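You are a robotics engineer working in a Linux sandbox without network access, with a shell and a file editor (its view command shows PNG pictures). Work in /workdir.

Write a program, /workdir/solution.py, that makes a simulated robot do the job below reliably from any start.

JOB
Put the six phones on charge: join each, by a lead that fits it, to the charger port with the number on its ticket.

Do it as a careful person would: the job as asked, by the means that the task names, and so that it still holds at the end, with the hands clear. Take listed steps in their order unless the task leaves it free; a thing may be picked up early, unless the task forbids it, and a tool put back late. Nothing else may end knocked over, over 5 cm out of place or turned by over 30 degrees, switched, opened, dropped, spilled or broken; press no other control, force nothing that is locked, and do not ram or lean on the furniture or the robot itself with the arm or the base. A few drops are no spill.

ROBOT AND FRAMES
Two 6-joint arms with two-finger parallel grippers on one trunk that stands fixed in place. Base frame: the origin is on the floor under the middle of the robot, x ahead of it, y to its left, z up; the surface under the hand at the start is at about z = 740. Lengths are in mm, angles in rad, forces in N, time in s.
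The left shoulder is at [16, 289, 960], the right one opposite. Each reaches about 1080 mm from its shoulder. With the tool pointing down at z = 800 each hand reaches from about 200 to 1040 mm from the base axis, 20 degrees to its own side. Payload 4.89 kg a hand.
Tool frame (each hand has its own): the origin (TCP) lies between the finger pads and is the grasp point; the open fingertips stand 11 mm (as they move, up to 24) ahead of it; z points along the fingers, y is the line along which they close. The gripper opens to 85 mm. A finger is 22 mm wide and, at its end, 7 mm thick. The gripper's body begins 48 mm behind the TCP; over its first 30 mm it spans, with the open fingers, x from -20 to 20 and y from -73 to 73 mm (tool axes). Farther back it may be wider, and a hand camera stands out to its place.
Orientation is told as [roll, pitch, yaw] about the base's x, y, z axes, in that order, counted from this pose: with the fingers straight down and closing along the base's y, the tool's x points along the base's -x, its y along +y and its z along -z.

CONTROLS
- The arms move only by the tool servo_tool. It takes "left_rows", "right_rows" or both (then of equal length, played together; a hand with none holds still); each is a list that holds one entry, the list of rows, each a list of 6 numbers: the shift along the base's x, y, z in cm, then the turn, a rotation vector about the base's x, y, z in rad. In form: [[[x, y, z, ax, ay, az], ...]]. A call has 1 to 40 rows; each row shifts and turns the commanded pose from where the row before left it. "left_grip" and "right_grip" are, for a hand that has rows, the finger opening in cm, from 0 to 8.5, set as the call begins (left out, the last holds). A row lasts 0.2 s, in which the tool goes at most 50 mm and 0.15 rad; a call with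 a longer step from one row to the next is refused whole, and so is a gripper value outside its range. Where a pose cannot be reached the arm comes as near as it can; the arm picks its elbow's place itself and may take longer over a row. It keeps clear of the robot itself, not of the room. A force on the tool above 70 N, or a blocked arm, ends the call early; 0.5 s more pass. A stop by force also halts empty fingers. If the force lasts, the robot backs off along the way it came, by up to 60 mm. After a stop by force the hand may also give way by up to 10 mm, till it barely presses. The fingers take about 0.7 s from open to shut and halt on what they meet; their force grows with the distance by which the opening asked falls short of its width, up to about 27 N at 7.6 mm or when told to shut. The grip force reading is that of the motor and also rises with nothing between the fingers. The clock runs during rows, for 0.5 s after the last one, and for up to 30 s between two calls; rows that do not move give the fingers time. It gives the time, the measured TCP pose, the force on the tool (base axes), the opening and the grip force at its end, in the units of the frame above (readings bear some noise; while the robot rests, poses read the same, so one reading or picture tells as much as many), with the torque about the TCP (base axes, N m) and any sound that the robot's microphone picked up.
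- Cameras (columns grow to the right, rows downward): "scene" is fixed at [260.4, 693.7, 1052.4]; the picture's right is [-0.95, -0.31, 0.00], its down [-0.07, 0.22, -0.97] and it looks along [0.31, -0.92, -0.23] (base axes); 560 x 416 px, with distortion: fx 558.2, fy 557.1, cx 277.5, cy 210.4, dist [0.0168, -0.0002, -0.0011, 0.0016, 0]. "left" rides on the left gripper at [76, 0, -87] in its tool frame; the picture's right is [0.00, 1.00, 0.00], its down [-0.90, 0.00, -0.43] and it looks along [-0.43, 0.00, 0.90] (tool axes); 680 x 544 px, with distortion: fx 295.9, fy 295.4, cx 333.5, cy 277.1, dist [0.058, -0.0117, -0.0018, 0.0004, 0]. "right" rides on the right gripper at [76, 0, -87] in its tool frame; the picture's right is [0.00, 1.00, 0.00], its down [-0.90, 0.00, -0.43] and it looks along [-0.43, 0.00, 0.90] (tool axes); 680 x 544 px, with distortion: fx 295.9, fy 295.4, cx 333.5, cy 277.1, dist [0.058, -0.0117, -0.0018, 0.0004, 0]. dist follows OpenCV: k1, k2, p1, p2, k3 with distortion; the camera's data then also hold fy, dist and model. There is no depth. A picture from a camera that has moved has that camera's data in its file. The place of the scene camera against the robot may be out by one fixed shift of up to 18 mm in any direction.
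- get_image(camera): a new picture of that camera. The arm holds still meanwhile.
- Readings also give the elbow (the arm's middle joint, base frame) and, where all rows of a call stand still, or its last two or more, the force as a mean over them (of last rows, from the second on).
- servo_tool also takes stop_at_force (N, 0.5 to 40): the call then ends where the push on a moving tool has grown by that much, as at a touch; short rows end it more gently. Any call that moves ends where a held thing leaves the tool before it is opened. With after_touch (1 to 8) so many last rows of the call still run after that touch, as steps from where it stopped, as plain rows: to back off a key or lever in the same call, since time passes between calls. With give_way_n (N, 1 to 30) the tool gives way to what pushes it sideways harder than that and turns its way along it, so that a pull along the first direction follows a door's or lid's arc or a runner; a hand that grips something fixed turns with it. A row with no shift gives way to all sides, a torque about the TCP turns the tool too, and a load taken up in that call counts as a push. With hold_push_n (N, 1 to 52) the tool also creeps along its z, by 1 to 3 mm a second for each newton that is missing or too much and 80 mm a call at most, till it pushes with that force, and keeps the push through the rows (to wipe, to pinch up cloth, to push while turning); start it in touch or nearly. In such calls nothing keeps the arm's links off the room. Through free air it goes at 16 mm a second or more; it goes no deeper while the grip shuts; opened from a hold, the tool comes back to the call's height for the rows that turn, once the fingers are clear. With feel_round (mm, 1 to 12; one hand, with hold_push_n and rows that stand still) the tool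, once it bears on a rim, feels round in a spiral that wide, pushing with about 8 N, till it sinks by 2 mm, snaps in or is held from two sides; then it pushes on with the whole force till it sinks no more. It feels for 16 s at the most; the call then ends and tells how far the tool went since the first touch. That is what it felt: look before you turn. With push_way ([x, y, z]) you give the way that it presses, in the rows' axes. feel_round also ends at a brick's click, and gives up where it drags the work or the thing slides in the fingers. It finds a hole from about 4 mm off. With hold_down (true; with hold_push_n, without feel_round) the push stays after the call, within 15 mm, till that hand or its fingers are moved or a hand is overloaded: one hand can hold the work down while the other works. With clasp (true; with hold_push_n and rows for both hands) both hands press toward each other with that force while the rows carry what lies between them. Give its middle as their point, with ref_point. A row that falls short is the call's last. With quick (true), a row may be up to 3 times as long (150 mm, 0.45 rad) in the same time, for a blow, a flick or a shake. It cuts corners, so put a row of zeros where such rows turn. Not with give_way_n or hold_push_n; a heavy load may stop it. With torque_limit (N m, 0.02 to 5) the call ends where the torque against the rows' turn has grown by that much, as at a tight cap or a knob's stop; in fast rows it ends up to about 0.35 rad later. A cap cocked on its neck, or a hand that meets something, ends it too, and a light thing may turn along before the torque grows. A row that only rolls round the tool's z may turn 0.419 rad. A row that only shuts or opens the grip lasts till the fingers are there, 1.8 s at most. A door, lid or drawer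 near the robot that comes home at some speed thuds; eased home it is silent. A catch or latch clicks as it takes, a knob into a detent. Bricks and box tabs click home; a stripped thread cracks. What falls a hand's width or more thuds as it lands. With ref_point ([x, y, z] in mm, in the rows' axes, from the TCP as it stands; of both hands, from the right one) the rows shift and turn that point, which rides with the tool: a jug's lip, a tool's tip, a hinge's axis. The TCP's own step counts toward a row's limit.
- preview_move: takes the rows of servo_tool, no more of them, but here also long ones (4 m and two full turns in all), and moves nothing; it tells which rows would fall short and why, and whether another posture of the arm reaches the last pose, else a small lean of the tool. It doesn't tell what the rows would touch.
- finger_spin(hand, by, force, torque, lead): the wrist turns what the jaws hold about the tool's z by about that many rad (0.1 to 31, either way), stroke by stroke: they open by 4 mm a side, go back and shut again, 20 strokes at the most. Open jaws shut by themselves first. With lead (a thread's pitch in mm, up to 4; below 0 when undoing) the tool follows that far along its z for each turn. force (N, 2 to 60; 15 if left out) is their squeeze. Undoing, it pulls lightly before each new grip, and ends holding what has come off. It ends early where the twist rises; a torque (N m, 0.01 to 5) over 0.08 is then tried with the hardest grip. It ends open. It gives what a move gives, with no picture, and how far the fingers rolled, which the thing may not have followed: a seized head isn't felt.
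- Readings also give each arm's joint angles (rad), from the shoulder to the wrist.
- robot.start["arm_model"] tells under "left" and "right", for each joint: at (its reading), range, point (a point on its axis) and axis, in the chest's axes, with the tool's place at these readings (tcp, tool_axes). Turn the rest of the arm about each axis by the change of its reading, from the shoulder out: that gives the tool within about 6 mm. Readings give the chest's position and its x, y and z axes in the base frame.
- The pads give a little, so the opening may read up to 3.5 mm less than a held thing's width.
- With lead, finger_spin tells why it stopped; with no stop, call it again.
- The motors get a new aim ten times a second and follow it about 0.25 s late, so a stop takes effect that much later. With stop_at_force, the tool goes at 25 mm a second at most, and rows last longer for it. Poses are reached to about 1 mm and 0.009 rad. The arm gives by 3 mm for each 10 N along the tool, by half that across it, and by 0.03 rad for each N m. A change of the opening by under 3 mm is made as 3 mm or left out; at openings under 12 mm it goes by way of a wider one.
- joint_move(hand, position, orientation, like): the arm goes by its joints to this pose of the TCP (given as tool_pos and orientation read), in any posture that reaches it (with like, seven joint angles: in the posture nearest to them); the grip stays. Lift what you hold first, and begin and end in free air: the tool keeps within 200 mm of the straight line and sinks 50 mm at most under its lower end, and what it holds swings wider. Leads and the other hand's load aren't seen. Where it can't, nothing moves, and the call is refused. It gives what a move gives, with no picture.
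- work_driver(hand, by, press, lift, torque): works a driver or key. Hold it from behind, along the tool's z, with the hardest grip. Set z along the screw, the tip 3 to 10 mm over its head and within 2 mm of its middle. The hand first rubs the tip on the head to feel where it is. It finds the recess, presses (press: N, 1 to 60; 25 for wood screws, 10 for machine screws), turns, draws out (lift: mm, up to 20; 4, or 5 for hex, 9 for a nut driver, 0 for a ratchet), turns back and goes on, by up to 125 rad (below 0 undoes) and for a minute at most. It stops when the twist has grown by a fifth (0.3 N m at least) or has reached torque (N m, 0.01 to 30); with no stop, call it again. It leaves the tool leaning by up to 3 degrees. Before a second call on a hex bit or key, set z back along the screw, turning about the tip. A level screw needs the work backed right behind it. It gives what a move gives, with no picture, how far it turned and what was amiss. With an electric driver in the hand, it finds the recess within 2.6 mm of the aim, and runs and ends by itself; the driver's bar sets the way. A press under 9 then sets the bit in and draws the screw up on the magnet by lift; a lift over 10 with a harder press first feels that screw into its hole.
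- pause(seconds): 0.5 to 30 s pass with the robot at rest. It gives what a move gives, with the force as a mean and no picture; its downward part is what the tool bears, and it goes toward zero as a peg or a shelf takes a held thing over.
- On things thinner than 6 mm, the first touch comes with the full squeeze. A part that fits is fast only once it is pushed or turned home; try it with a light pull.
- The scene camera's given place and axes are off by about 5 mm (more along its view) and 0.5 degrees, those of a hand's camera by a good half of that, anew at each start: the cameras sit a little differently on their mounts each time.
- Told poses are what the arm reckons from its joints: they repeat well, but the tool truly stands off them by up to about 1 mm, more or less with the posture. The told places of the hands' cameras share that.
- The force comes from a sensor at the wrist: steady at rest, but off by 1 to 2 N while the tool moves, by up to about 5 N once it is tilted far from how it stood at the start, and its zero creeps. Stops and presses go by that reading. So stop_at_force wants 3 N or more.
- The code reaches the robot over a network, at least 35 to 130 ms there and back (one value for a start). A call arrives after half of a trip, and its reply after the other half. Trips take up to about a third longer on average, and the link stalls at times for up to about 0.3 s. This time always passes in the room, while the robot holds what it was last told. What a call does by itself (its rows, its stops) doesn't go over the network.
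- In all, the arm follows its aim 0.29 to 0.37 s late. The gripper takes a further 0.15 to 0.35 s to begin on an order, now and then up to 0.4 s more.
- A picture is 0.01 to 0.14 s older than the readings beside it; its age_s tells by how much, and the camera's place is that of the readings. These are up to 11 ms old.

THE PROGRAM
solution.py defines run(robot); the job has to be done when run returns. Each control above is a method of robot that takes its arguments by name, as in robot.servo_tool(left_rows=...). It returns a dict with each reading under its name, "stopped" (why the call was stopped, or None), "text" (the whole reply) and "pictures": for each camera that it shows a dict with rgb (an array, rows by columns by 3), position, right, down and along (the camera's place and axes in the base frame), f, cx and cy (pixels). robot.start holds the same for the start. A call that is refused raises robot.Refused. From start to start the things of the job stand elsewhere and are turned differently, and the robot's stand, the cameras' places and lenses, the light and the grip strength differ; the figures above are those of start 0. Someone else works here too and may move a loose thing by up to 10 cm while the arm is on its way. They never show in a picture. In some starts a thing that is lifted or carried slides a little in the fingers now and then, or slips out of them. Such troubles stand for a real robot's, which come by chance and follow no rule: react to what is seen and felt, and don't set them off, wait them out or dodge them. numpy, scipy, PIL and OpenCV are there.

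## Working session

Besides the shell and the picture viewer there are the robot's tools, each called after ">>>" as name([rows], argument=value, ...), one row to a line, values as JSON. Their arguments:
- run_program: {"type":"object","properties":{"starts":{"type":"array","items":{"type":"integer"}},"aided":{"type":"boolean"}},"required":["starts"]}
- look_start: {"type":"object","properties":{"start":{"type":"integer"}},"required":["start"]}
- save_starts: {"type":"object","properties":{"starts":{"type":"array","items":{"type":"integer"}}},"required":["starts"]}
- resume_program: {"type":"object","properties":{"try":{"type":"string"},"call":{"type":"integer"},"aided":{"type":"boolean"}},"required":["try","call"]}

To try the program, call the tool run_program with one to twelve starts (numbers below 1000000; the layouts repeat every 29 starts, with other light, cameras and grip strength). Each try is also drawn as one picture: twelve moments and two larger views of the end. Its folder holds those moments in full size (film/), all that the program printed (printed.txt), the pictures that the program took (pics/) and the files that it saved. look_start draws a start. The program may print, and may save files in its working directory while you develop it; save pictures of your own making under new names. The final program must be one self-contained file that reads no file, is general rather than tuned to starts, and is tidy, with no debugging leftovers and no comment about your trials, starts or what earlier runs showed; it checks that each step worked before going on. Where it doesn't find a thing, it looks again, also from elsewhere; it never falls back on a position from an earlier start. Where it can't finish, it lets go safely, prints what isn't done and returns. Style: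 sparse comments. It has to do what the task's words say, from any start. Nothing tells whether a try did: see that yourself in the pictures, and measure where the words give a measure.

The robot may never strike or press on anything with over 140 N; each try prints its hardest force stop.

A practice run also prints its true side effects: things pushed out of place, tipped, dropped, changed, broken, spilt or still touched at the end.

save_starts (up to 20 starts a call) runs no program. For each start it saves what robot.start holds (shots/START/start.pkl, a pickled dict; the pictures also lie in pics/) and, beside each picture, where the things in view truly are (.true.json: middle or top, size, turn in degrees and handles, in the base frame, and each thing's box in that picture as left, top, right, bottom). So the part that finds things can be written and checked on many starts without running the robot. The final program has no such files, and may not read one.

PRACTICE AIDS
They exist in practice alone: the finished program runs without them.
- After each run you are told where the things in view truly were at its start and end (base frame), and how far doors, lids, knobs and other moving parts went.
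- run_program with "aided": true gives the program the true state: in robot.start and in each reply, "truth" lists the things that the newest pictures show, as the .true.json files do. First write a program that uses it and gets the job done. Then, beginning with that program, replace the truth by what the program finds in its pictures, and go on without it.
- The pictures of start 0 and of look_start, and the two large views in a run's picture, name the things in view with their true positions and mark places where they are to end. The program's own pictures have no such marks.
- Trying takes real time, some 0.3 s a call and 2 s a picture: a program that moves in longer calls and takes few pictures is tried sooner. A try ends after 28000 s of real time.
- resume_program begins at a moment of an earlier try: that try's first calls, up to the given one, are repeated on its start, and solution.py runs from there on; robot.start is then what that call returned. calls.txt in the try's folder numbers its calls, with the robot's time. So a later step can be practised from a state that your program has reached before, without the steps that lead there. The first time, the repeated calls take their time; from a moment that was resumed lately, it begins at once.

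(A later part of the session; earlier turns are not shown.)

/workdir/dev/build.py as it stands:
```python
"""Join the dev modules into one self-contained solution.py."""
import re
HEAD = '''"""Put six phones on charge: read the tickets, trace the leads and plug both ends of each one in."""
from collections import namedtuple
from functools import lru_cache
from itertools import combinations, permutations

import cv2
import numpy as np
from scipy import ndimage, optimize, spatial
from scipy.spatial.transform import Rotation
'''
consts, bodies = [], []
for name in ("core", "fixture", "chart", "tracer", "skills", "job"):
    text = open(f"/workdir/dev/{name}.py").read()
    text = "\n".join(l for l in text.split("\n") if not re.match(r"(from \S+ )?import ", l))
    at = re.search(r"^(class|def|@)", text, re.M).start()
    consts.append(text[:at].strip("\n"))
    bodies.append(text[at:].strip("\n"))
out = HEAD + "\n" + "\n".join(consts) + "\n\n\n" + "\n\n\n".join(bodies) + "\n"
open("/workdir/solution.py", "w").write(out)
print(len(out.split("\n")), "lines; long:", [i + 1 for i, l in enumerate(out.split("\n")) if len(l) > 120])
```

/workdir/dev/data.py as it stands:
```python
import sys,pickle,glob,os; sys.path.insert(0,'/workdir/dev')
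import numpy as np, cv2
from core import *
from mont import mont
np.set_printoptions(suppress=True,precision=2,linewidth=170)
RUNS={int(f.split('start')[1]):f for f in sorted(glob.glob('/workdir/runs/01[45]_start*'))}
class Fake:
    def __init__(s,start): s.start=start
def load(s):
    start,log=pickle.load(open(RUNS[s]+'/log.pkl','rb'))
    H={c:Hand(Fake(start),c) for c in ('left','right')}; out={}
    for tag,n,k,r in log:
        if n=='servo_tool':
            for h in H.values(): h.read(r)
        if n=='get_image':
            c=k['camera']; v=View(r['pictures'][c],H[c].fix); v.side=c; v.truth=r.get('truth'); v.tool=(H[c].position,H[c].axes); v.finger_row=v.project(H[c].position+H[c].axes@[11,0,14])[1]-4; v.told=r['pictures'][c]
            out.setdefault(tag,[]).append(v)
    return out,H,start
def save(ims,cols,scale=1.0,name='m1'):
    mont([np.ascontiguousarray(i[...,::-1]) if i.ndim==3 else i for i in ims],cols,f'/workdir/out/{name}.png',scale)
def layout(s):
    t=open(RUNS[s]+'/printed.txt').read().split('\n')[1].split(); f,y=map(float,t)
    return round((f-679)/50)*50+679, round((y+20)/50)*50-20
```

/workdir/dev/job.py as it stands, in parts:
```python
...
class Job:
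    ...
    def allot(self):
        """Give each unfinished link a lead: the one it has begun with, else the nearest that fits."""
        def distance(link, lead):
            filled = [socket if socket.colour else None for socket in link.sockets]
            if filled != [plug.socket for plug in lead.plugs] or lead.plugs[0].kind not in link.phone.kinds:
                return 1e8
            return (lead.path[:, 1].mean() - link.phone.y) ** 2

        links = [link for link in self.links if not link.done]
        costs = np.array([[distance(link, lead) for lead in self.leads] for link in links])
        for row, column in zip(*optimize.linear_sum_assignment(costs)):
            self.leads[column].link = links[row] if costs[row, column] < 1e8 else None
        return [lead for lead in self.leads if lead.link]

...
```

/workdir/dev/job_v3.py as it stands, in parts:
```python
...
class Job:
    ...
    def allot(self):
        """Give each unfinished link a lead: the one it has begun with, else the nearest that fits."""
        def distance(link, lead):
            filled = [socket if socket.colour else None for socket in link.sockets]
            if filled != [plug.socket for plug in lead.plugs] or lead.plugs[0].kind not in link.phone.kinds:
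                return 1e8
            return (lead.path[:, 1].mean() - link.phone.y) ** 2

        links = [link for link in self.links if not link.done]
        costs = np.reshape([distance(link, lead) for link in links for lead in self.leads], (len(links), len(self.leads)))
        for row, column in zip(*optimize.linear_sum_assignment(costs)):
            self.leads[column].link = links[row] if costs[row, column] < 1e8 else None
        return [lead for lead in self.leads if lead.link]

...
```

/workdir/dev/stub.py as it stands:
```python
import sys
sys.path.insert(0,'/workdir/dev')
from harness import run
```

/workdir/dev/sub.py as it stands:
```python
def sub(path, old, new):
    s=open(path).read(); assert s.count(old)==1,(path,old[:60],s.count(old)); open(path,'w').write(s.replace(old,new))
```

```bash
cd /workdir/dev && python - <<'EOF'
from sub import sub
sub('job.py','''        costs = np.array([[distance(link, lead) for lead in self.leads] for link in links])
''','''        costs = np.reshape([distance(link, lead) for link in links for lead in self.leads],
                           (len(links), len(self.leads)))
''')
EOF
python t9.py
```

```text
0 1a 1w s5w(-16,-16) 6w 6a 3w 3a 4a 4w s2w(0,-24) 2a 2w 5a 5w 2.4
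1 s4a(0,16) s4w(-80,-40) 1a 1w 3w 3a 6a 6w 4w 4a 5a 5w s2w(-48,-32) 2a 2w 4.3
2 s4w(-48,20) s5a(-48,-24) 1a 1w s3a(-96,8) 6w 6a 3a 3w 4a 4w 5a 5w 2a 2w 3.4
3 s4a(-16,56) s4w(-8,-32) s5w(-49,3) 1a 1w s6w(-16,-24) 3w 3a 6a 6w s2w(-48,16) 4a 4w 2a 2w 5a 5w 6.8
4 s4w(-16,24) s5a(-40,40) 1w 1a 6w 6a 3w 3a 4a 4w 2a 2w s5w(-16,32) 5a 5w 4.9
5 1a 1w 6w 6a 3w 3a 4a 4w 2a 2w 5a 5w 0.5
6 s5a(-64,16) s2a(-54,26) 1a 1w s4w(-47,-6) 6a 6w 3w 3a 4a 4w 5a 5w s2w(-38,33) 2a 2w 3.7
7 s4w(-41,-27) 1a 1w s6w(-64,-15) 3w 3a 6a 6w 4a 4w 5a 5w s2w(-40,32) 2a 2w 3.4
8 s5a(-64,0) 1w 1a s3a(-56,32) 6w 6a 3w 3a 4a 4w 2a 2w 5a 5w 2.7
9 1a 1w 6a 6w 3w 3a s4w(-8,-16) 4a 4w 5a 5w 2a 2w 1.9
10 1a 1w 6a 6w 3w 3a 4a 4w 5a 5w 2a 2w 2.1
11 s4w(-104,32) 1a 1w 6w 6a 3w 3a s2w(-15,11) 4a 4w 5a 5w 2a 2w 3.4
12 s6a(-43,-16) s4w(-8,16) s5a(32,16) 1a 1w s6w(-15,-28) 3a 3w 6a 6w 4a 4w 2a 2w s5w(-96,0) 5a 5w 8.2
13 1a 1w 6a 6w 3w 3a 4a 4w 5a 5w s2w(-40,32) 2a 2w 2.4
22 s5a(-104,32) 1a 1w 3a 3w 6a 6w s4w(-8,-16) 4a 4w s2w(-49,-28) 2a 2w s5w(-48,48) 5a 5w 6.6
25 s5a(8,16) 1a 1w s6w(-32,-24) 3a 3w 6a 6w s2w(-30,7) 4a 4w 2a 2w 5a 5w 4.8
```

```bash
cd /workdir/dev && cp stub.py /workdir/solution.py
```

```text
(no output)
```

>>> run_program(starts=[416,407,411,414,418,425,427,428,429,424,426,430], aided=true)

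```text
start 416: the program ran to its end; ended at 799 s after 452 calls; force stops 0; side effects: none; picture: runs/036_start416/film.png
truly, at the start (base frame, mm): white charging lead middle [475.0, 251.0, 742.0]; wide plug middle [571.0, 214.0, 744.0], turned -97.0 degrees; small flat plug middle [576.0, 266.0, 744.0], turned -97.0 degrees; black charging lead middle [540.0, 64.0, 742.0]; wide plug middle [643.0, 63.0, 744.0], turned -76.0 degrees; round pin plug middle [633.0, 114.0, 744.0], turned -76.0 degrees; white charging lead middle [540.0, -43.0, 747.0]; wide plug middle [643.0, -37.0, 745.0], turned -70.0 degrees; small flat plug middle [625.0, 11.0, 744.0], turned -70.0 degrees; white charging lead middle [470.0, -56.0, 742.0]; wide plug middle [571.0, -70.0, 744.0], turned -113.0 degrees; small flat plug middle [550.0, -118.0, 744.0], turned -112.0 degrees; black charging lead middle [556.0, -152.0, 742.0]; wide plug middle [646.0, -99.0, 744.0], turned -111.0 degrees; round pin plug middle [630.0, -149.0, 744.0], turned -111.0 degrees; white charging lead middle [445.0, -373.0, 742.0]
truly, at the end (base frame, mm): white charging lead middle [594.0, 111.0, 767.0]; wide plug middle [665.0, -24.0, 772.0], turned -92.0 degrees; black charging lead middle [586.0, 41.0, 764.0]; wide plug middle [665.0, -84.0, 772.0], turned -92.0 degrees; round pin plug middle [668.0, 160.0, 772.0], turned -89.0 degrees; white charging lead middle [567.0, 44.0, 757.0]; wide plug middle [665.0, 5.0, 771.0], turned -90.0 degrees; small flat plug middle [664.0, 78.0, 772.0], turned -90.0 degrees; white charging lead middle [573.0, -135.0, 754.0]; wide plug middle [665.0, -55.0, 772.0], turned -90.0 degrees; small flat plug middle [664.0, -217.0, 772.0],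 turned -90.0 degrees; black charging lead middle [580.0, -246.0, 757.0]; wide plug middle [665.0, -145.0, 771.0], turned -88.0 degrees; round pin plug middle [668.0, -300.0, 772.0], turned -90.0 degrees; white charging lead middle [596.0, -251.0, 764.0]; wide plug middle [665.0, -115.0, 771.0], turned -90.0 degrees
calls 452 real 1566 cpu 75

start 407: the program ran to its end; ended at 1000 s after 571 calls; force stops 0; side effects: none; picture: runs/036_start407/film.png
truly, at the start (base frame, mm): white charging lead middle [613.0, 202.0, 742.0]; wide plug middle [713.0, 229.0, 744.0], turned -60.0 degrees; small flat plug middle [686.0, 274.0, 744.0], turned -60.0 degrees; black charging lead middle [545.0, 79.0, 742.0]; wide plug middle [642.0, 44.0, 744.0], turned -96.0 degrees; round pin plug middle [650.0, 95.0, 744.0], turned -96.0 degrees; white charging lead middle [574.0, -74.0, 742.0]; wide plug middle [677.0, -68.0, 744.0], turned -72.0 degrees; small flat plug middle [660.0, -19.0, 744.0], turned -72.0 degrees; white charging lead middle [643.0, -101.0, 744.0]; wide plug middle [745.0, -67.0, 744.0], turned -107.0 degrees; small flat plug middle [729.0, -117.0, 744.0], turned -107.0 degrees; black charging lead middle [620.0, -322.0, 742.0]; wide plug middle [702.0, -260.0, 744.0], turned -67.0 degrees; round pin plug middle [724.0, -307.0, 744.0], turned -67.0 degrees; white charging lead middle [515.0, -362.0, 743.0]
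truly, at the end (base frame, mm): white charging lead middle [694.0, 112.0, 766.0]; wide plug middle [765.0, -24.0, 772.0], turned -93.0 degrees; small flat plug middle [764.0, 245.0, 772.0], turned -90.0 degrees; black charging lead middle [685.0, 41.0, 762.0]; wide plug middle [765.0, -85.0, 772.0], turned -92.0 degrees; round pin plug middle [768.0, 159.0, 772.0], turned -89.0 degrees; white charging lead middle [667.0, 44.0, 755.0]; wide plug middle [765.0, 5.0, 772.0], turned -90.0 degrees; small flat plug middle [764.0, 78.0, 772.0], turned -90.0 degrees; white charging lead middle [677.0, -152.0, 756.0]; wide plug middle [765.0, -55.0, 771.0], turned -89.0 degrees; small flat plug middle [764.0, -218.0, 772.0], turned -90.0 degrees; black charging lead middle [672.0, -231.0, 755.0]; wide plug middle [765.0, -145.0, 772.0], turned -89.0 degrees; round pin plug middle [768.0, -300.0, 772.0], turned -90.0 degrees; white charging lead middle [696.0, -251.0, 764.0]
calls 571 real 1986 cpu 112

start 411: the program ran to its end; ended at 798 s after 454 calls; force stops 0; side effects: none; picture: runs/036_start411/film.png
truly, at the start (base frame, mm): white charging lead middle [404.0, 198.0, 742.0]; wide plug middle [506.0, 185.0, 744.0], turned -83.0 degrees; small flat plug middle [498.0, 236.0, 744.0], turned -83.0 degrees; black charging lead middle [496.0, 169.0, 743.0]; wide plug middle [582.0, 113.0, 744.0], turned -108.0 degrees; round pin plug middle [601.0, 162.0, 744.0], turned -108.0 degrees; white charging lead middle [483.0, 53.0, 742.0]; wide plug middle [555.0, -21.0, 744.0], turned -121.0 degrees; small flat plug middle [581.0, 24.0, 744.0], turned -121.0 degrees; white charging lead middle [553.0, -140.0, 742.0]; wide plug middle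 [650.0, -105.0, 744.0], turned -85.0 degrees; small flat plug middle [653.0, -157.0, 744.0], turned -85.0 degrees; black charging lead middle [425.0, -171.0, 743.0]; wide plug middle [522.0, -137.0, 745.0], turned -86.0 degrees; round pin plug middle [528.0, -191.0, 744.0], turned -86.0 degrees; white charging lead middle [506.0, -335.0, 742.0]
truly, at the end (base frame, mm): white charging lead middle [594.0, 112.0, 766.0]; wide plug middle [665.0, -24.0, 771.0], turned -92.0 degrees; small flat plug middle [664.0, 245.0, 772.0], turned -90.0 degrees; black charging lead middle [585.0, 39.0, 762.0]; wide plug middle [665.0, -84.0, 771.0], turned -92.0 degrees; round pin plug middle [668.0, 160.0, 772.0], turned -90.0 degrees; white charging lead middle [567.0, 45.0, 755.0]; wide plug middle [665.0, 5.0, 771.0], turned -90.0 degrees; small flat plug middle [664.0, 78.0, 772.0], turned -90.0 degrees; white charging lead middle [573.0, -133.0, 755.0]; wide plug middle [665.0, -55.0, 772.0], turned -90.0 degrees; small flat plug middle [664.0, -218.0, 772.0], turned -90.0 degrees; black charging lead middle [572.0, -221.0, 755.0]; wide plug middle [665.0, -145.0, 772.0], turned -88.0 degrees; round pin plug middle [668.0, -300.0, 772.0], turned -90.0 degrees; white charging lead middle [597.0, -250.0, 764.0]
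calls 454 real 1590 cpu 72

start 414: the program ran to its end; ended at 928 s after 518 calls; force stops 0; side effects: none; picture: runs/036_start414/film.png
truly, at the start (base frame, mm): white charging lead middle [515.0, 226.0, 742.0]; wide plug middle [614.0, 196.0, 744.0], turned -93.0 degrees; small flat plug middle [615.0, 248.0, 744.0], turned -93.0 degrees; black charging lead middle [581.0, 142.0, 742.0]; wide plug middle [678.0, 107.0, 744.0], turned -95.0 degrees; round pin plug middle [685.0, 158.0, 744.0], turned -95.0 degrees; white charging lead middle [592.0, -12.0, 743.0]; wide plug middle [695.0, -6.0, 745.0], turned -72.0 degrees; small flat plug middle [678.0, 43.0, 744.0], turned -72.0 degrees; white charging lead middle [603.0, -89.0, 744.0]; wide plug middle [705.0, -88.0, 744.0], turned -105.0 degrees; small flat plug middle [691.0, -138.0, 744.0], turned -105.0 degrees; black charging lead middle [600.0, -198.0, 742.0]; wide plug middle [701.0, -182.0, 744.0], turned -96.0 degrees; round pin plug middle [698.0, -234.0, 744.0], turned -96.0 degrees; white charging lead middle [578.0, -389.0, 742.0]
truly, at the end (base frame, mm): white charging lead middle [694.0, 113.0, 765.0]; wide plug middle [765.0, -24.0, 772.0], turned -93.0 degrees; small flat plug middle [764.0, 245.0, 772.0], turned -90.0 degrees; black charging lead middle [686.0, 37.0, 762.0]; wide plug middle [765.0, -85.0, 772.0], turned -92.0 degrees; round pin plug middle [768.0, 159.0, 772.0], turned -89.0 degrees; white charging lead middle [666.0, 37.0, 755.0]; wide plug middle [765.0, 5.0, 771.0], turned -90.0 degrees; small flat plug middle [764.0, 78.0, 772.0], turned -90.0 degrees; white charging lead middle [672.0, -135.0, 755.0]; wide plug middle [765.0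, -55.0, 771.0], turned -90.0 degrees; small flat plug middle [764.0, -218.0, 772.0], turned -90.0 degrees; black charging lead middle [671.0, -222.0, 754.0]; wide plug middle [765.0, -145.0, 771.0], turned -89.0 degrees; round pin plug middle [768.0, -300.0, 772.0], turned -90.0 degrees; white charging lead middle [696.0, -250.0, 764.0]
calls 518 real 1907 cpu 94

start 418: the program ran to its end; ended at 1081 s after 646 calls; force stops 0; side effects: none; picture: runs/036_start418/film.png
truly, at the start (base frame, mm): white charging lead middle [630.0, 186.0, 742.0]; wide plug middle [729.0, 157.0, 744.0], turned -92.0 degrees; small flat plug middle [729.0, 209.0, 744.0], turned -92.0 degrees; black charging lead middle [653.0, 48.0, 742.0]; wide plug middle [756.0, 51.0, 744.0], turned -74.0 degrees; round pin plug middle [744.0, 101.0, 744.0], turned -74.0 degrees; white charging lead middle [618.0, -89.0, 742.0]; wide plug middle [710.0, -57.0, 744.0], turned -55.0 degrees; small flat plug middle [702.0, -32.0, 744.0], turned -67.0 degrees; white charging lead middle [706.0, -153.0, 742.0]; wide plug middle [804.0, -180.0, 744.0], turned -120.0 degrees; small flat plug middle [778.0, -225.0, 744.0], turned -120.0 degrees; black charging lead middle [719.0, -352.0, 742.0]; wide plug middle [789.0, -277.0, 744.0], turned -58.0 degrees; round pin plug middle [819.0, -320.0, 744.0], turned -58.0 degrees; white charging lead middle [636.0, -483.0, 742.0]
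truly, at the end (base frame, mm): white charging lead middle [744.0, 62.0, 766.0]; wide plug middle [815.0, -74.0, 772.0], turned -93.0 degrees; small flat plug middle [814.0, 195.0, 772.0], turned -90.0 degrees; black charging lead middle [736.0, -12.0, 762.0]; wide plug middle [815.0, -134.0, 771.0], turned -92.0 degrees; round pin plug middle [818.0, 110.0, 772.0], turned -89.0 degrees; white charging lead middle [717.0, -12.0, 755.0]; wide plug middle [815.0, -45.0, 772.0], turned -90.0 degrees; small flat plug middle [814.0, 28.0, 772.0], turned -90.0 degrees; white charging lead middle [723.0, -186.0, 755.0]; wide plug middle [815.0, -104.0, 771.0], turned -90.0 degrees; small flat plug middle [814.0, -268.0, 772.0], turned -90.0 degrees; black charging lead middle [721.0, -273.0, 755.0]; wide plug middle [815.0, -195.0, 772.0], turned -88.0 degrees; round pin plug middle [818.0, -349.0, 772.0], turned -90.0 degrees; white charging lead middle [747.0, -300.0, 765.0]
calls 646 real 2135 cpu 128

start 425: the program ran to its end; ended at 1099 s after 621 calls; force stops 0; side effects: none; picture: runs/036_start425/film.png
truly, at the start (base frame, mm): white charging lead middle [551.0, 233.0, 742.0]; wide plug middle [637.0, 177.0, 744.0], turned -108.0 degrees; small flat plug middle [653.0, 227.0, 744.0], turned -108.0 degrees; black charging lead middle [632.0, 105.0, 742.0]; wide plug middle [732.0, 79.0, 744.0], turned -90.0 degrees; round pin plug middle [735.0, 131.0, 744.0], turned -90.0 degrees; white charging lead middle [639.0, -17.0, 742.0]; wide plug middle [742.0, -11.0, 744.0], turned -73.0 degrees; small flat plug middle [725.0, 38.0, 744.0], turned -73.0 degrees; white charging lead middle [638.0, -90.0, 744.0]; wide plug middle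 [737.0, -65.0, 745.0], turned -92.0 degrees; small flat plug middle [736.0, -117.0, 744.0], turned -92.0 degrees; black charging lead middle [595.0, -294.0, 742.0]; wide plug middle [691.0, -260.0, 744.0], turned -85.0 degrees; round pin plug middle [698.0, -312.0, 744.0], turned -85.0 degrees; white charging lead middle [648.0, -478.0, 742.0]
truly, at the end (base frame, mm): white charging lead middle [694.0, 112.0, 766.0]; wide plug middle [765.0, -24.0, 772.0], turned -92.0 degrees; small flat plug middle [764.0, 245.0, 772.0], turned -90.0 degrees; black charging lead middle [686.0, 40.0, 762.0]; wide plug middle [765.0, -84.0, 772.0], turned -92.0 degrees; round pin plug middle [768.0, 160.0, 772.0], turned -90.0 degrees; white charging lead middle [667.0, 41.0, 755.0]; wide plug middle [765.0, 5.0, 772.0], turned -90.0 degrees; small flat plug middle [764.0, 78.0, 772.0], turned -90.0 degrees; white charging lead middle [673.0, -136.0, 755.0]; wide plug middle [765.0, -55.0, 772.0], turned -90.0 degrees; small flat plug middle [764.0, -218.0, 772.0], turned -90.0 degrees; black charging lead middle [671.0, -224.0, 755.0]; wide plug middle [765.0, -145.0, 772.0], turned -88.0 degrees; round pin plug middle [768.0, -300.0, 772.0], turned -90.0 degrees; white charging lead middle [697.0, -251.0, 765.0]
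calls 621 real 2197 cpu 126

start 427: the program ran to its end; ended at 1012 s after 568 calls; force stops 0; side effects: none; picture: runs/036_start427/film.png
truly, at the start (base frame, mm): white charging lead middle [606.0, 211.0, 742.0]; wide plug middle [707.0, 191.0, 744.0], turned -87.0 degrees; small flat plug middle [703.0, 243.0, 744.0], turned -87.0 degrees; black charging lead middle [608.0, 108.0, 742.0]; wide plug middle [706.0, 78.0, 744.0], turned -93.0 degrees; round pin plug middle [711.0, 130.0, 744.0], turned -93.0 degrees; white charging lead middle [631.0, -22.0, 742.0]; wide plug middle [726.0, -62.0, 744.0], turned -99.0 degrees; small flat plug middle [732.0, -11.0, 744.0], turned -99.0 degrees; white charging lead middle [607.0, -179.0, 742.0]; wide plug middle [689.0, -119.0, 744.0], turned -69.0 degrees; small flat plug middle [707.0, -168.0, 744.0], turned -69.0 degrees; black charging lead middle [628.0, -306.0, 742.0]; wide plug middle [711.0, -256.0, 744.0], turned -78.0 degrees; round pin plug middle [736.0, -302.0, 744.0], turned -75.0 degrees; white charging lead middle [609.0, -349.0, 744.0]
truly, at the end (base frame, mm): white charging lead middle [694.0, 111.0, 766.0]; wide plug middle [765.0, -24.0, 772.0], turned -93.0 degrees; small flat plug middle [764.0, 245.0, 772.0], turned -90.0 degrees; black charging lead middle [686.0, 40.0, 762.0]; wide plug middle [765.0, -84.0, 771.0], turned -93.0 degrees; round pin plug middle [768.0, 160.0, 772.0], turned -90.0 degrees; white charging lead middle [667.0, 41.0, 755.0]; wide plug middle [765.0, 5.0, 771.0], turned -90.0 degrees; small flat plug middle [764.0, 78.0, 772.0], turned -90.0 degrees; white charging lead middle [672.0, -136.0, 754.0]; wide plug middle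 [764.0, -55.0, 771.0], turned -90.0 degrees; small flat plug middle [764.0, -218.0, 772.0], turned -90.0 degrees; black charging lead middle [671.0, -223.0, 755.0]; wide plug middle [765.0, -145.0, 771.0], turned -88.0 degrees; round pin plug middle [768.0, -300.0, 772.0], turned -90.0 degrees; white charging lead middle [697.0, -250.0, 764.0]
calls 568 real 2030 cpu 106

start 428: the program ran to its end; ended at 956 s after 546 calls; force stops 0; side effects: none; picture: runs/036_start428/film.png
truly, at the start (base frame, mm): white charging lead middle [683.0, 164.0, 744.0]; wide plug middle [782.0, 171.0, 747.0], turned -69.0 degrees; small flat plug middle [770.0, 225.0, 744.0], turned -69.0 degrees; black charging lead middle [745.0, 142.0, 742.0]; wide plug middle [831.0, 83.0, 744.0], turned -111.0 degrees; round pin plug middle [848.0, 131.0, 744.0], turned -110.0 degrees; white charging lead middle [739.0, -11.0, 742.0]; wide plug middle [814.0, -82.0, 744.0], turned -119.0 degrees; small flat plug middle [838.0, -35.0, 744.0], turned -119.0 degrees; white charging lead middle [748.0, -154.0, 742.0]; wide plug middle [847.0, -179.0, 744.0], turned -119.0 degrees; small flat plug middle [820.0, -224.0, 744.0], turned -119.0 degrees; black charging lead middle [718.0, -273.0, 742.0]; wide plug middle [816.0, -302.0, 744.0], turned -121.0 degrees; round pin plug middle [791.0, -348.0, 744.0], turned -121.0 degrees; white charging lead middle [746.0, -474.0, 742.0]
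truly, at the end (base frame, mm): white charging lead middle [794.0, 62.0, 765.0]; wide plug middle [865.0, -74.0, 772.0], turned -93.0 degrees; small flat plug middle [864.0, 195.0, 772.0], turned -90.0 degrees; black charging lead middle [785.0, -11.0, 761.0]; wide plug middle [865.0, -134.0, 771.0], turned -93.0 degrees; round pin plug middle [868.0, 110.0, 772.0], turned -90.0 degrees; white charging lead middle [767.0, -6.0, 755.0]; wide plug middle [865.0, -45.0, 771.0], turned -90.0 degrees; small flat plug middle [864.0, 28.0, 772.0], turned -90.0 degrees; white charging lead middle [772.0, -187.0, 754.0]; wide plug middle [865.0, -105.0, 771.0], turned -89.0 degrees; small flat plug middle [864.0, -268.0, 772.0], turned -90.0 degrees; black charging lead middle [771.0, -273.0, 755.0]; wide plug middle [865.0, -195.0, 771.0], turned -88.0 degrees; round pin plug middle [868.0, -349.0, 772.0], turned -90.0 degrees; white charging lead middle [796.0, -300.0, 764.0]
calls 546 real 1875 cpu 107

start 429: the program ran to its end; ended at 1059 s after 626 calls; force stops 0; side effects: none; picture: runs/036_start429/film.png
truly, at the start (base frame, mm): white charging lead middle [660.0, 242.0, 742.0]; wide plug middle [753.0, 198.0, 744.0], turned -101.0 degrees; small flat plug middle [762.0, 249.0, 744.0], turned -101.0 degrees; black charging lead middle [569.0, 34.0, 744.0]; wide plug middle [666.0, 63.0, 745.0], turned -57.0 degrees; round pin plug middle [641.0, 113.0, 744.0], turned -57.0 degrees; white charging lead middle [637.0, 21.0, 742.0]; wide plug middle [722.0, -37.0, 744.0], turned -110.0 degrees; small flat plug middle [738.0, 13.0, 744.0], turned -109.0 degrees; white charging lead middle [593.0, -95.0, 742.0]; wide plug middle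 [695.0, -108.0, 744.0], turned -112.0 degrees; small flat plug middle [674.0, -155.0, 744.0], turned -112.0 degrees; black charging lead middle [663.0, -206.0, 742.0]; wide plug middle [754.0, -161.0, 744.0], turned -78.0 degrees; round pin plug middle [767.0, -211.0, 744.0], turned -78.0 degrees; white charging lead middle [526.0, -362.0, 742.0]
truly, at the end (base frame, mm): white charging lead middle [694.0, 111.0, 765.0]; wide plug middle [765.0, -24.0, 771.0], turned -93.0 degrees; small flat plug middle [764.0, 245.0, 772.0], turned -90.0 degrees; black charging lead middle [689.0, 32.0, 762.0]; wide plug middle [765.0, -85.0, 771.0], turned -91.0 degrees; round pin plug middle [768.0, 161.0, 772.0], turned -90.0 degrees; white charging lead middle [667.0, 44.0, 755.0]; wide plug middle [765.0, 5.0, 772.0], turned -90.0 degrees; small flat plug middle [764.0, 78.0, 772.0], turned -90.0 degrees; white charging lead middle [672.0, -135.0, 755.0]; wide plug middle [765.0, -55.0, 771.0], turned -90.0 degrees; small flat plug middle [764.0, -218.0, 772.0], turned -90.0 degrees; black charging lead middle [671.0, -222.0, 755.0]; wide plug middle [765.0, -145.0, 772.0], turned -89.0 degrees; round pin plug middle [768.0, -300.0, 772.0], turned -90.0 degrees; white charging lead middle [696.0, -251.0, 765.0]
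calls 626 real 2165 cpu 118

start 424: the program ran to its end; ended at 1122 s after 639 calls; force stops 0; side effects: none; picture: runs/036_start424/film.png
truly, at the start (base frame, mm): white charging lead middle [597.0, 147.0, 742.0]; wide plug middle [694.0, 112.0, 744.0], turned -95.0 degrees; small flat plug middle [698.0, 164.0, 744.0], turned -95.0 degrees; black charging lead middle [695.0, -15.0, 742.0]; wide plug middle [796.0, 6.0, 744.0], turned -64.0 degrees; round pin plug middle [776.0, 54.0, 744.0], turned -64.0 degrees; white charging lead middle [637.0, -148.0, 742.0]; wide plug middle [737.0, -173.0, 744.0], turned -89.0 degrees; small flat plug middle [735.0, -121.0, 744.0], turned -89.0 degrees; white charging lead middle [642.0, -248.0, 742.0]; wide plug middle [741.0, -221.0, 744.0], turned -89.0 degrees; small flat plug middle [740.0, -273.0, 744.0], turned -89.0 degrees; black charging lead middle [648.0, -371.0, 742.0]; wide plug middle [732.0, -311.0, 744.0], turned -69.0 degrees; round pin plug middle [752.0, -359.0, 744.0], turned -69.0 degrees; white charging lead middle [673.0, -532.0, 742.0]
truly, at the end (base frame, mm): white charging lead middle [744.0, 11.0, 765.0]; wide plug middle [815.0, -124.0, 771.0], turned -92.0 degrees; small flat plug middle [814.0, 145.0, 772.0], turned -90.0 degrees; black charging lead middle [737.0, -59.0, 761.0]; wide plug middle [815.0, -184.0, 771.0], turned -92.0 degrees; round pin plug middle [818.0, 60.0, 772.0], turned -90.0 degrees; white charging lead middle [717.0, -60.0, 754.0]; wide plug middle [815.0, -95.0, 771.0], turned -90.0 degrees; small flat plug middle [814.0, -22.0, 772.0], turned -90.0 degrees; white charging lead middle [723.0, -237.0, 754.0]; wide plug middle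 [815.0, -154.0, 771.0], turned -90.0 degrees; small flat plug middle [814.0, -318.0, 772.0], turned -90.0 degrees; black charging lead middle [721.0, -324.0, 755.0]; wide plug middle [815.0, -245.0, 772.0], turned -88.0 degrees; round pin plug middle [818.0, -399.0, 772.0], turned -90.0 degrees; white charging lead middle [746.0, -350.0, 765.0]
calls 639 real 2186 cpu 125

start 426: the program ran to its end; ended at 1060 s after 604 calls; force stops 0; side effects: none; picture: runs/036_start426/film.png
truly, at the start (base frame, mm): white charging lead middle [593.0, 218.0, 742.0]; wide plug middle [692.0, 190.0, 744.0], turned -91.0 degrees; small flat plug middle [692.0, 242.0, 744.0], turned -91.0 degrees; black charging lead middle [714.0, 80.0, 742.0]; wide plug middle [817.0, 76.0, 744.0], turned -77.0 degrees; round pin plug middle [808.0, 128.0, 744.0], turned -78.0 degrees; white charging lead middle [631.0, 16.0, 742.0]; wide plug middle [724.0, -28.0, 744.0], turned -102.0 degrees; small flat plug middle [728.0, 8.0, 744.0], turned -111.0 degrees; white charging lead middle [622.0, -115.0, 742.0]; wide plug middle [713.0, -69.0, 744.0], turned -78.0 degrees; small flat plug middle [723.0, -120.0, 744.0], turned -78.0 degrees; black charging lead middle [718.0, -262.0, 742.0]; wide plug middle [818.0, -245.0, 744.0], turned -95.0 degrees; round pin plug middle [817.0, -297.0, 744.0], turned -95.0 degrees; white charging lead middle [622.0, -318.0, 742.0]
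truly, at the end (base frame, mm): white charging lead middle [744.0, 111.0, 765.0]; wide plug middle [815.0, -24.0, 772.0], turned -93.0 degrees; small flat plug middle [814.0, 245.0, 772.0], turned -90.0 degrees; black charging lead middle [736.0, 41.0, 762.0]; wide plug middle [815.0, -85.0, 771.0], turned -92.0 degrees; round pin plug middle [818.0, 159.0, 772.0], turned -89.0 degrees; white charging lead middle [717.0, 44.0, 755.0]; wide plug middle [815.0, 5.0, 772.0], turned -90.0 degrees; small flat plug middle [814.0, 77.0, 772.0], turned -90.0 degrees; white charging lead middle [722.0, -136.0, 755.0]; wide plug middle [815.0, -55.0, 772.0], turned -90.0 degrees; small flat plug middle [814.0, -218.0, 772.0], turned -90.0 degrees; black charging lead middle [721.0, -223.0, 755.0]; wide plug middle [815.0, -145.0, 771.0], turned -88.0 degrees; round pin plug middle [818.0, -300.0, 772.0], turned -90.0 degrees; white charging lead middle [746.0, -250.0, 765.0]
calls 604 real 2094 cpu 117

start 430: the program ran to its end; ended at 734 s after 432 calls; force stops 0; side effects: none; picture: runs/036_start430/film.png
truly, at the start (base frame, mm): white charging lead middle [518.0, 218.0, 742.0]; wide plug middle [599.0, 155.0, 744.0], turned -113.0 degrees; small flat plug middle [619.0, 203.0, 744.0], turned -113.0 degrees; black charging lead middle [569.0, 76.0, 742.0]; wide plug middle [672.0, 73.0, 744.0], turned -78.0 degrees; round pin plug middle [664.0, 124.0, 744.0], turned -78.0 degrees; white charging lead middle [510.0, -62.0, 742.0]; wide plug middle [607.0, -97.0, 744.0], turned -96.0 degrees; small flat plug middle [611.0, -46.0, 744.0], turned -96.0 degrees; white charging lead middle [597.0, -178.0, 742.0]; wide plug middle [700.0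, -174.0, 744.0], turned -103.0 degrees; small flat plug middle [687.0, -225.0, 744.0], turned -103.0 degrees; black charging lead middle [592.0, -294.0, 742.0]; wide plug middle [693.0, -313.0, 744.0], turned -116.0 degrees; round pin plug middle [672.0, -361.0, 744.0], turned -116.0 degrees; white charging lead middle [443.0, -382.0, 742.0]
truly, at the end (base frame, mm): white charging lead middle [644.0, 61.0, 766.0]; wide plug middle [715.0, -74.0, 772.0], turned -92.0 degrees; small flat plug middle [714.0, 195.0, 772.0], turned -90.0 degrees; black charging lead middle [636.0, -12.0, 762.0]; wide plug middle [715.0, -135.0, 771.0], turned -92.0 degrees; round pin plug middle [718.0, 110.0, 772.0], turned -90.0 degrees; white charging lead middle [617.0, -5.0, 755.0]; wide plug middle [715.0, -45.0, 772.0], turned -90.0 degrees; small flat plug middle [714.0, 28.0, 772.0], turned -90.0 degrees; white charging lead middle [623.0, -187.0, 754.0]; wide plug middle [715.0, -105.0, 772.0], turned -90.0 degrees; small flat plug middle [714.0, -268.0, 772.0], turned -90.0 degrees; black charging lead middle [621.0, -273.0, 755.0]; wide plug middle [715.0, -195.0, 771.0], turned -90.0 degrees; round pin plug middle [718.0, -350.0, 772.0], turned -90.0 degrees; white charging lead middle [646.0, -301.0, 764.0]
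calls 432 real 1437 cpu 71
```

```bash
cd /workdir/dev; python build.py; cp /workdir/solution.py solution_036.py; python sumry.py 036 | cut -c1-300
```

```text
1334 lines; long: []
407 s4a(m6) s4w 1a 1w 3w 3a 6a 6w 4a 4w !take:something@284 4wc~ 4w s2w 2a 2w 5a 5wc~ 5w | calls 5
411 1a 1w 6w 6a D3@148c 3w 3a 4a 4w 5a 5w 2a 2w | calls 
414 s5a 1w 1a D3@119c D3@138c 6w 6a 3w s3a 3a 4a 4w 2a 2w 5a 5w | calls 
416 1a 1w D4@96c 6a 6w 3w 3a 4a 4w 5a 5w 2a 2w | calls 
418 s6ac s4w s5a s5a s5ac 1ac~ 1w 1a s6w 3a 3w 6a 6w 4a 4w 2a 2w s5w 5ac~ 5a 5w | calls 6
424 s4wc s5a s5a 1a 1w D4@166c s6w 3a 3w 6a 6w 4a s4w s4wc 4wc~ 4w 2a 2w s5w 5a 5w | calls 6
425 s4w s5a !shift:no@73 s5a !shift:no@87 s5a !shift:no@101 s5w 1a 1w 3w 3a 6a 6w 4a 4wc~ 4w 2a 2w 5a~ 5ac~ 5ac~ 5a 5w | calls 6
426 s4wc s6wc s4w s4wc 1a 1w 6a 6w 3w 3a 4a 4wc~ 4w~ 4wc~ 4w 5a 5w 2a 2w | calls 6
427 s4w 1a 1w 1a 3a 3w 3a 6a 6w 4a 4wc~ 4wc~ 4w s5w 5a 5w 2a 2w | calls 5
428 s5a s5ac 1a 1w 3a 3w 6a 6w s4w 4a 4w s5w 5a 5w s2w 2a 2w | calls 5
429 s4w 1a s4wc s6ac 1w s3a 6w 6a 3w 3a 4w s4a s4a s4ac 4a s5w 5a 5w 2a 2w | calls 6
430 1a 1w 3a 3w 6a 6w 4a 4w 2a 2w 5a 5w | calls 
```

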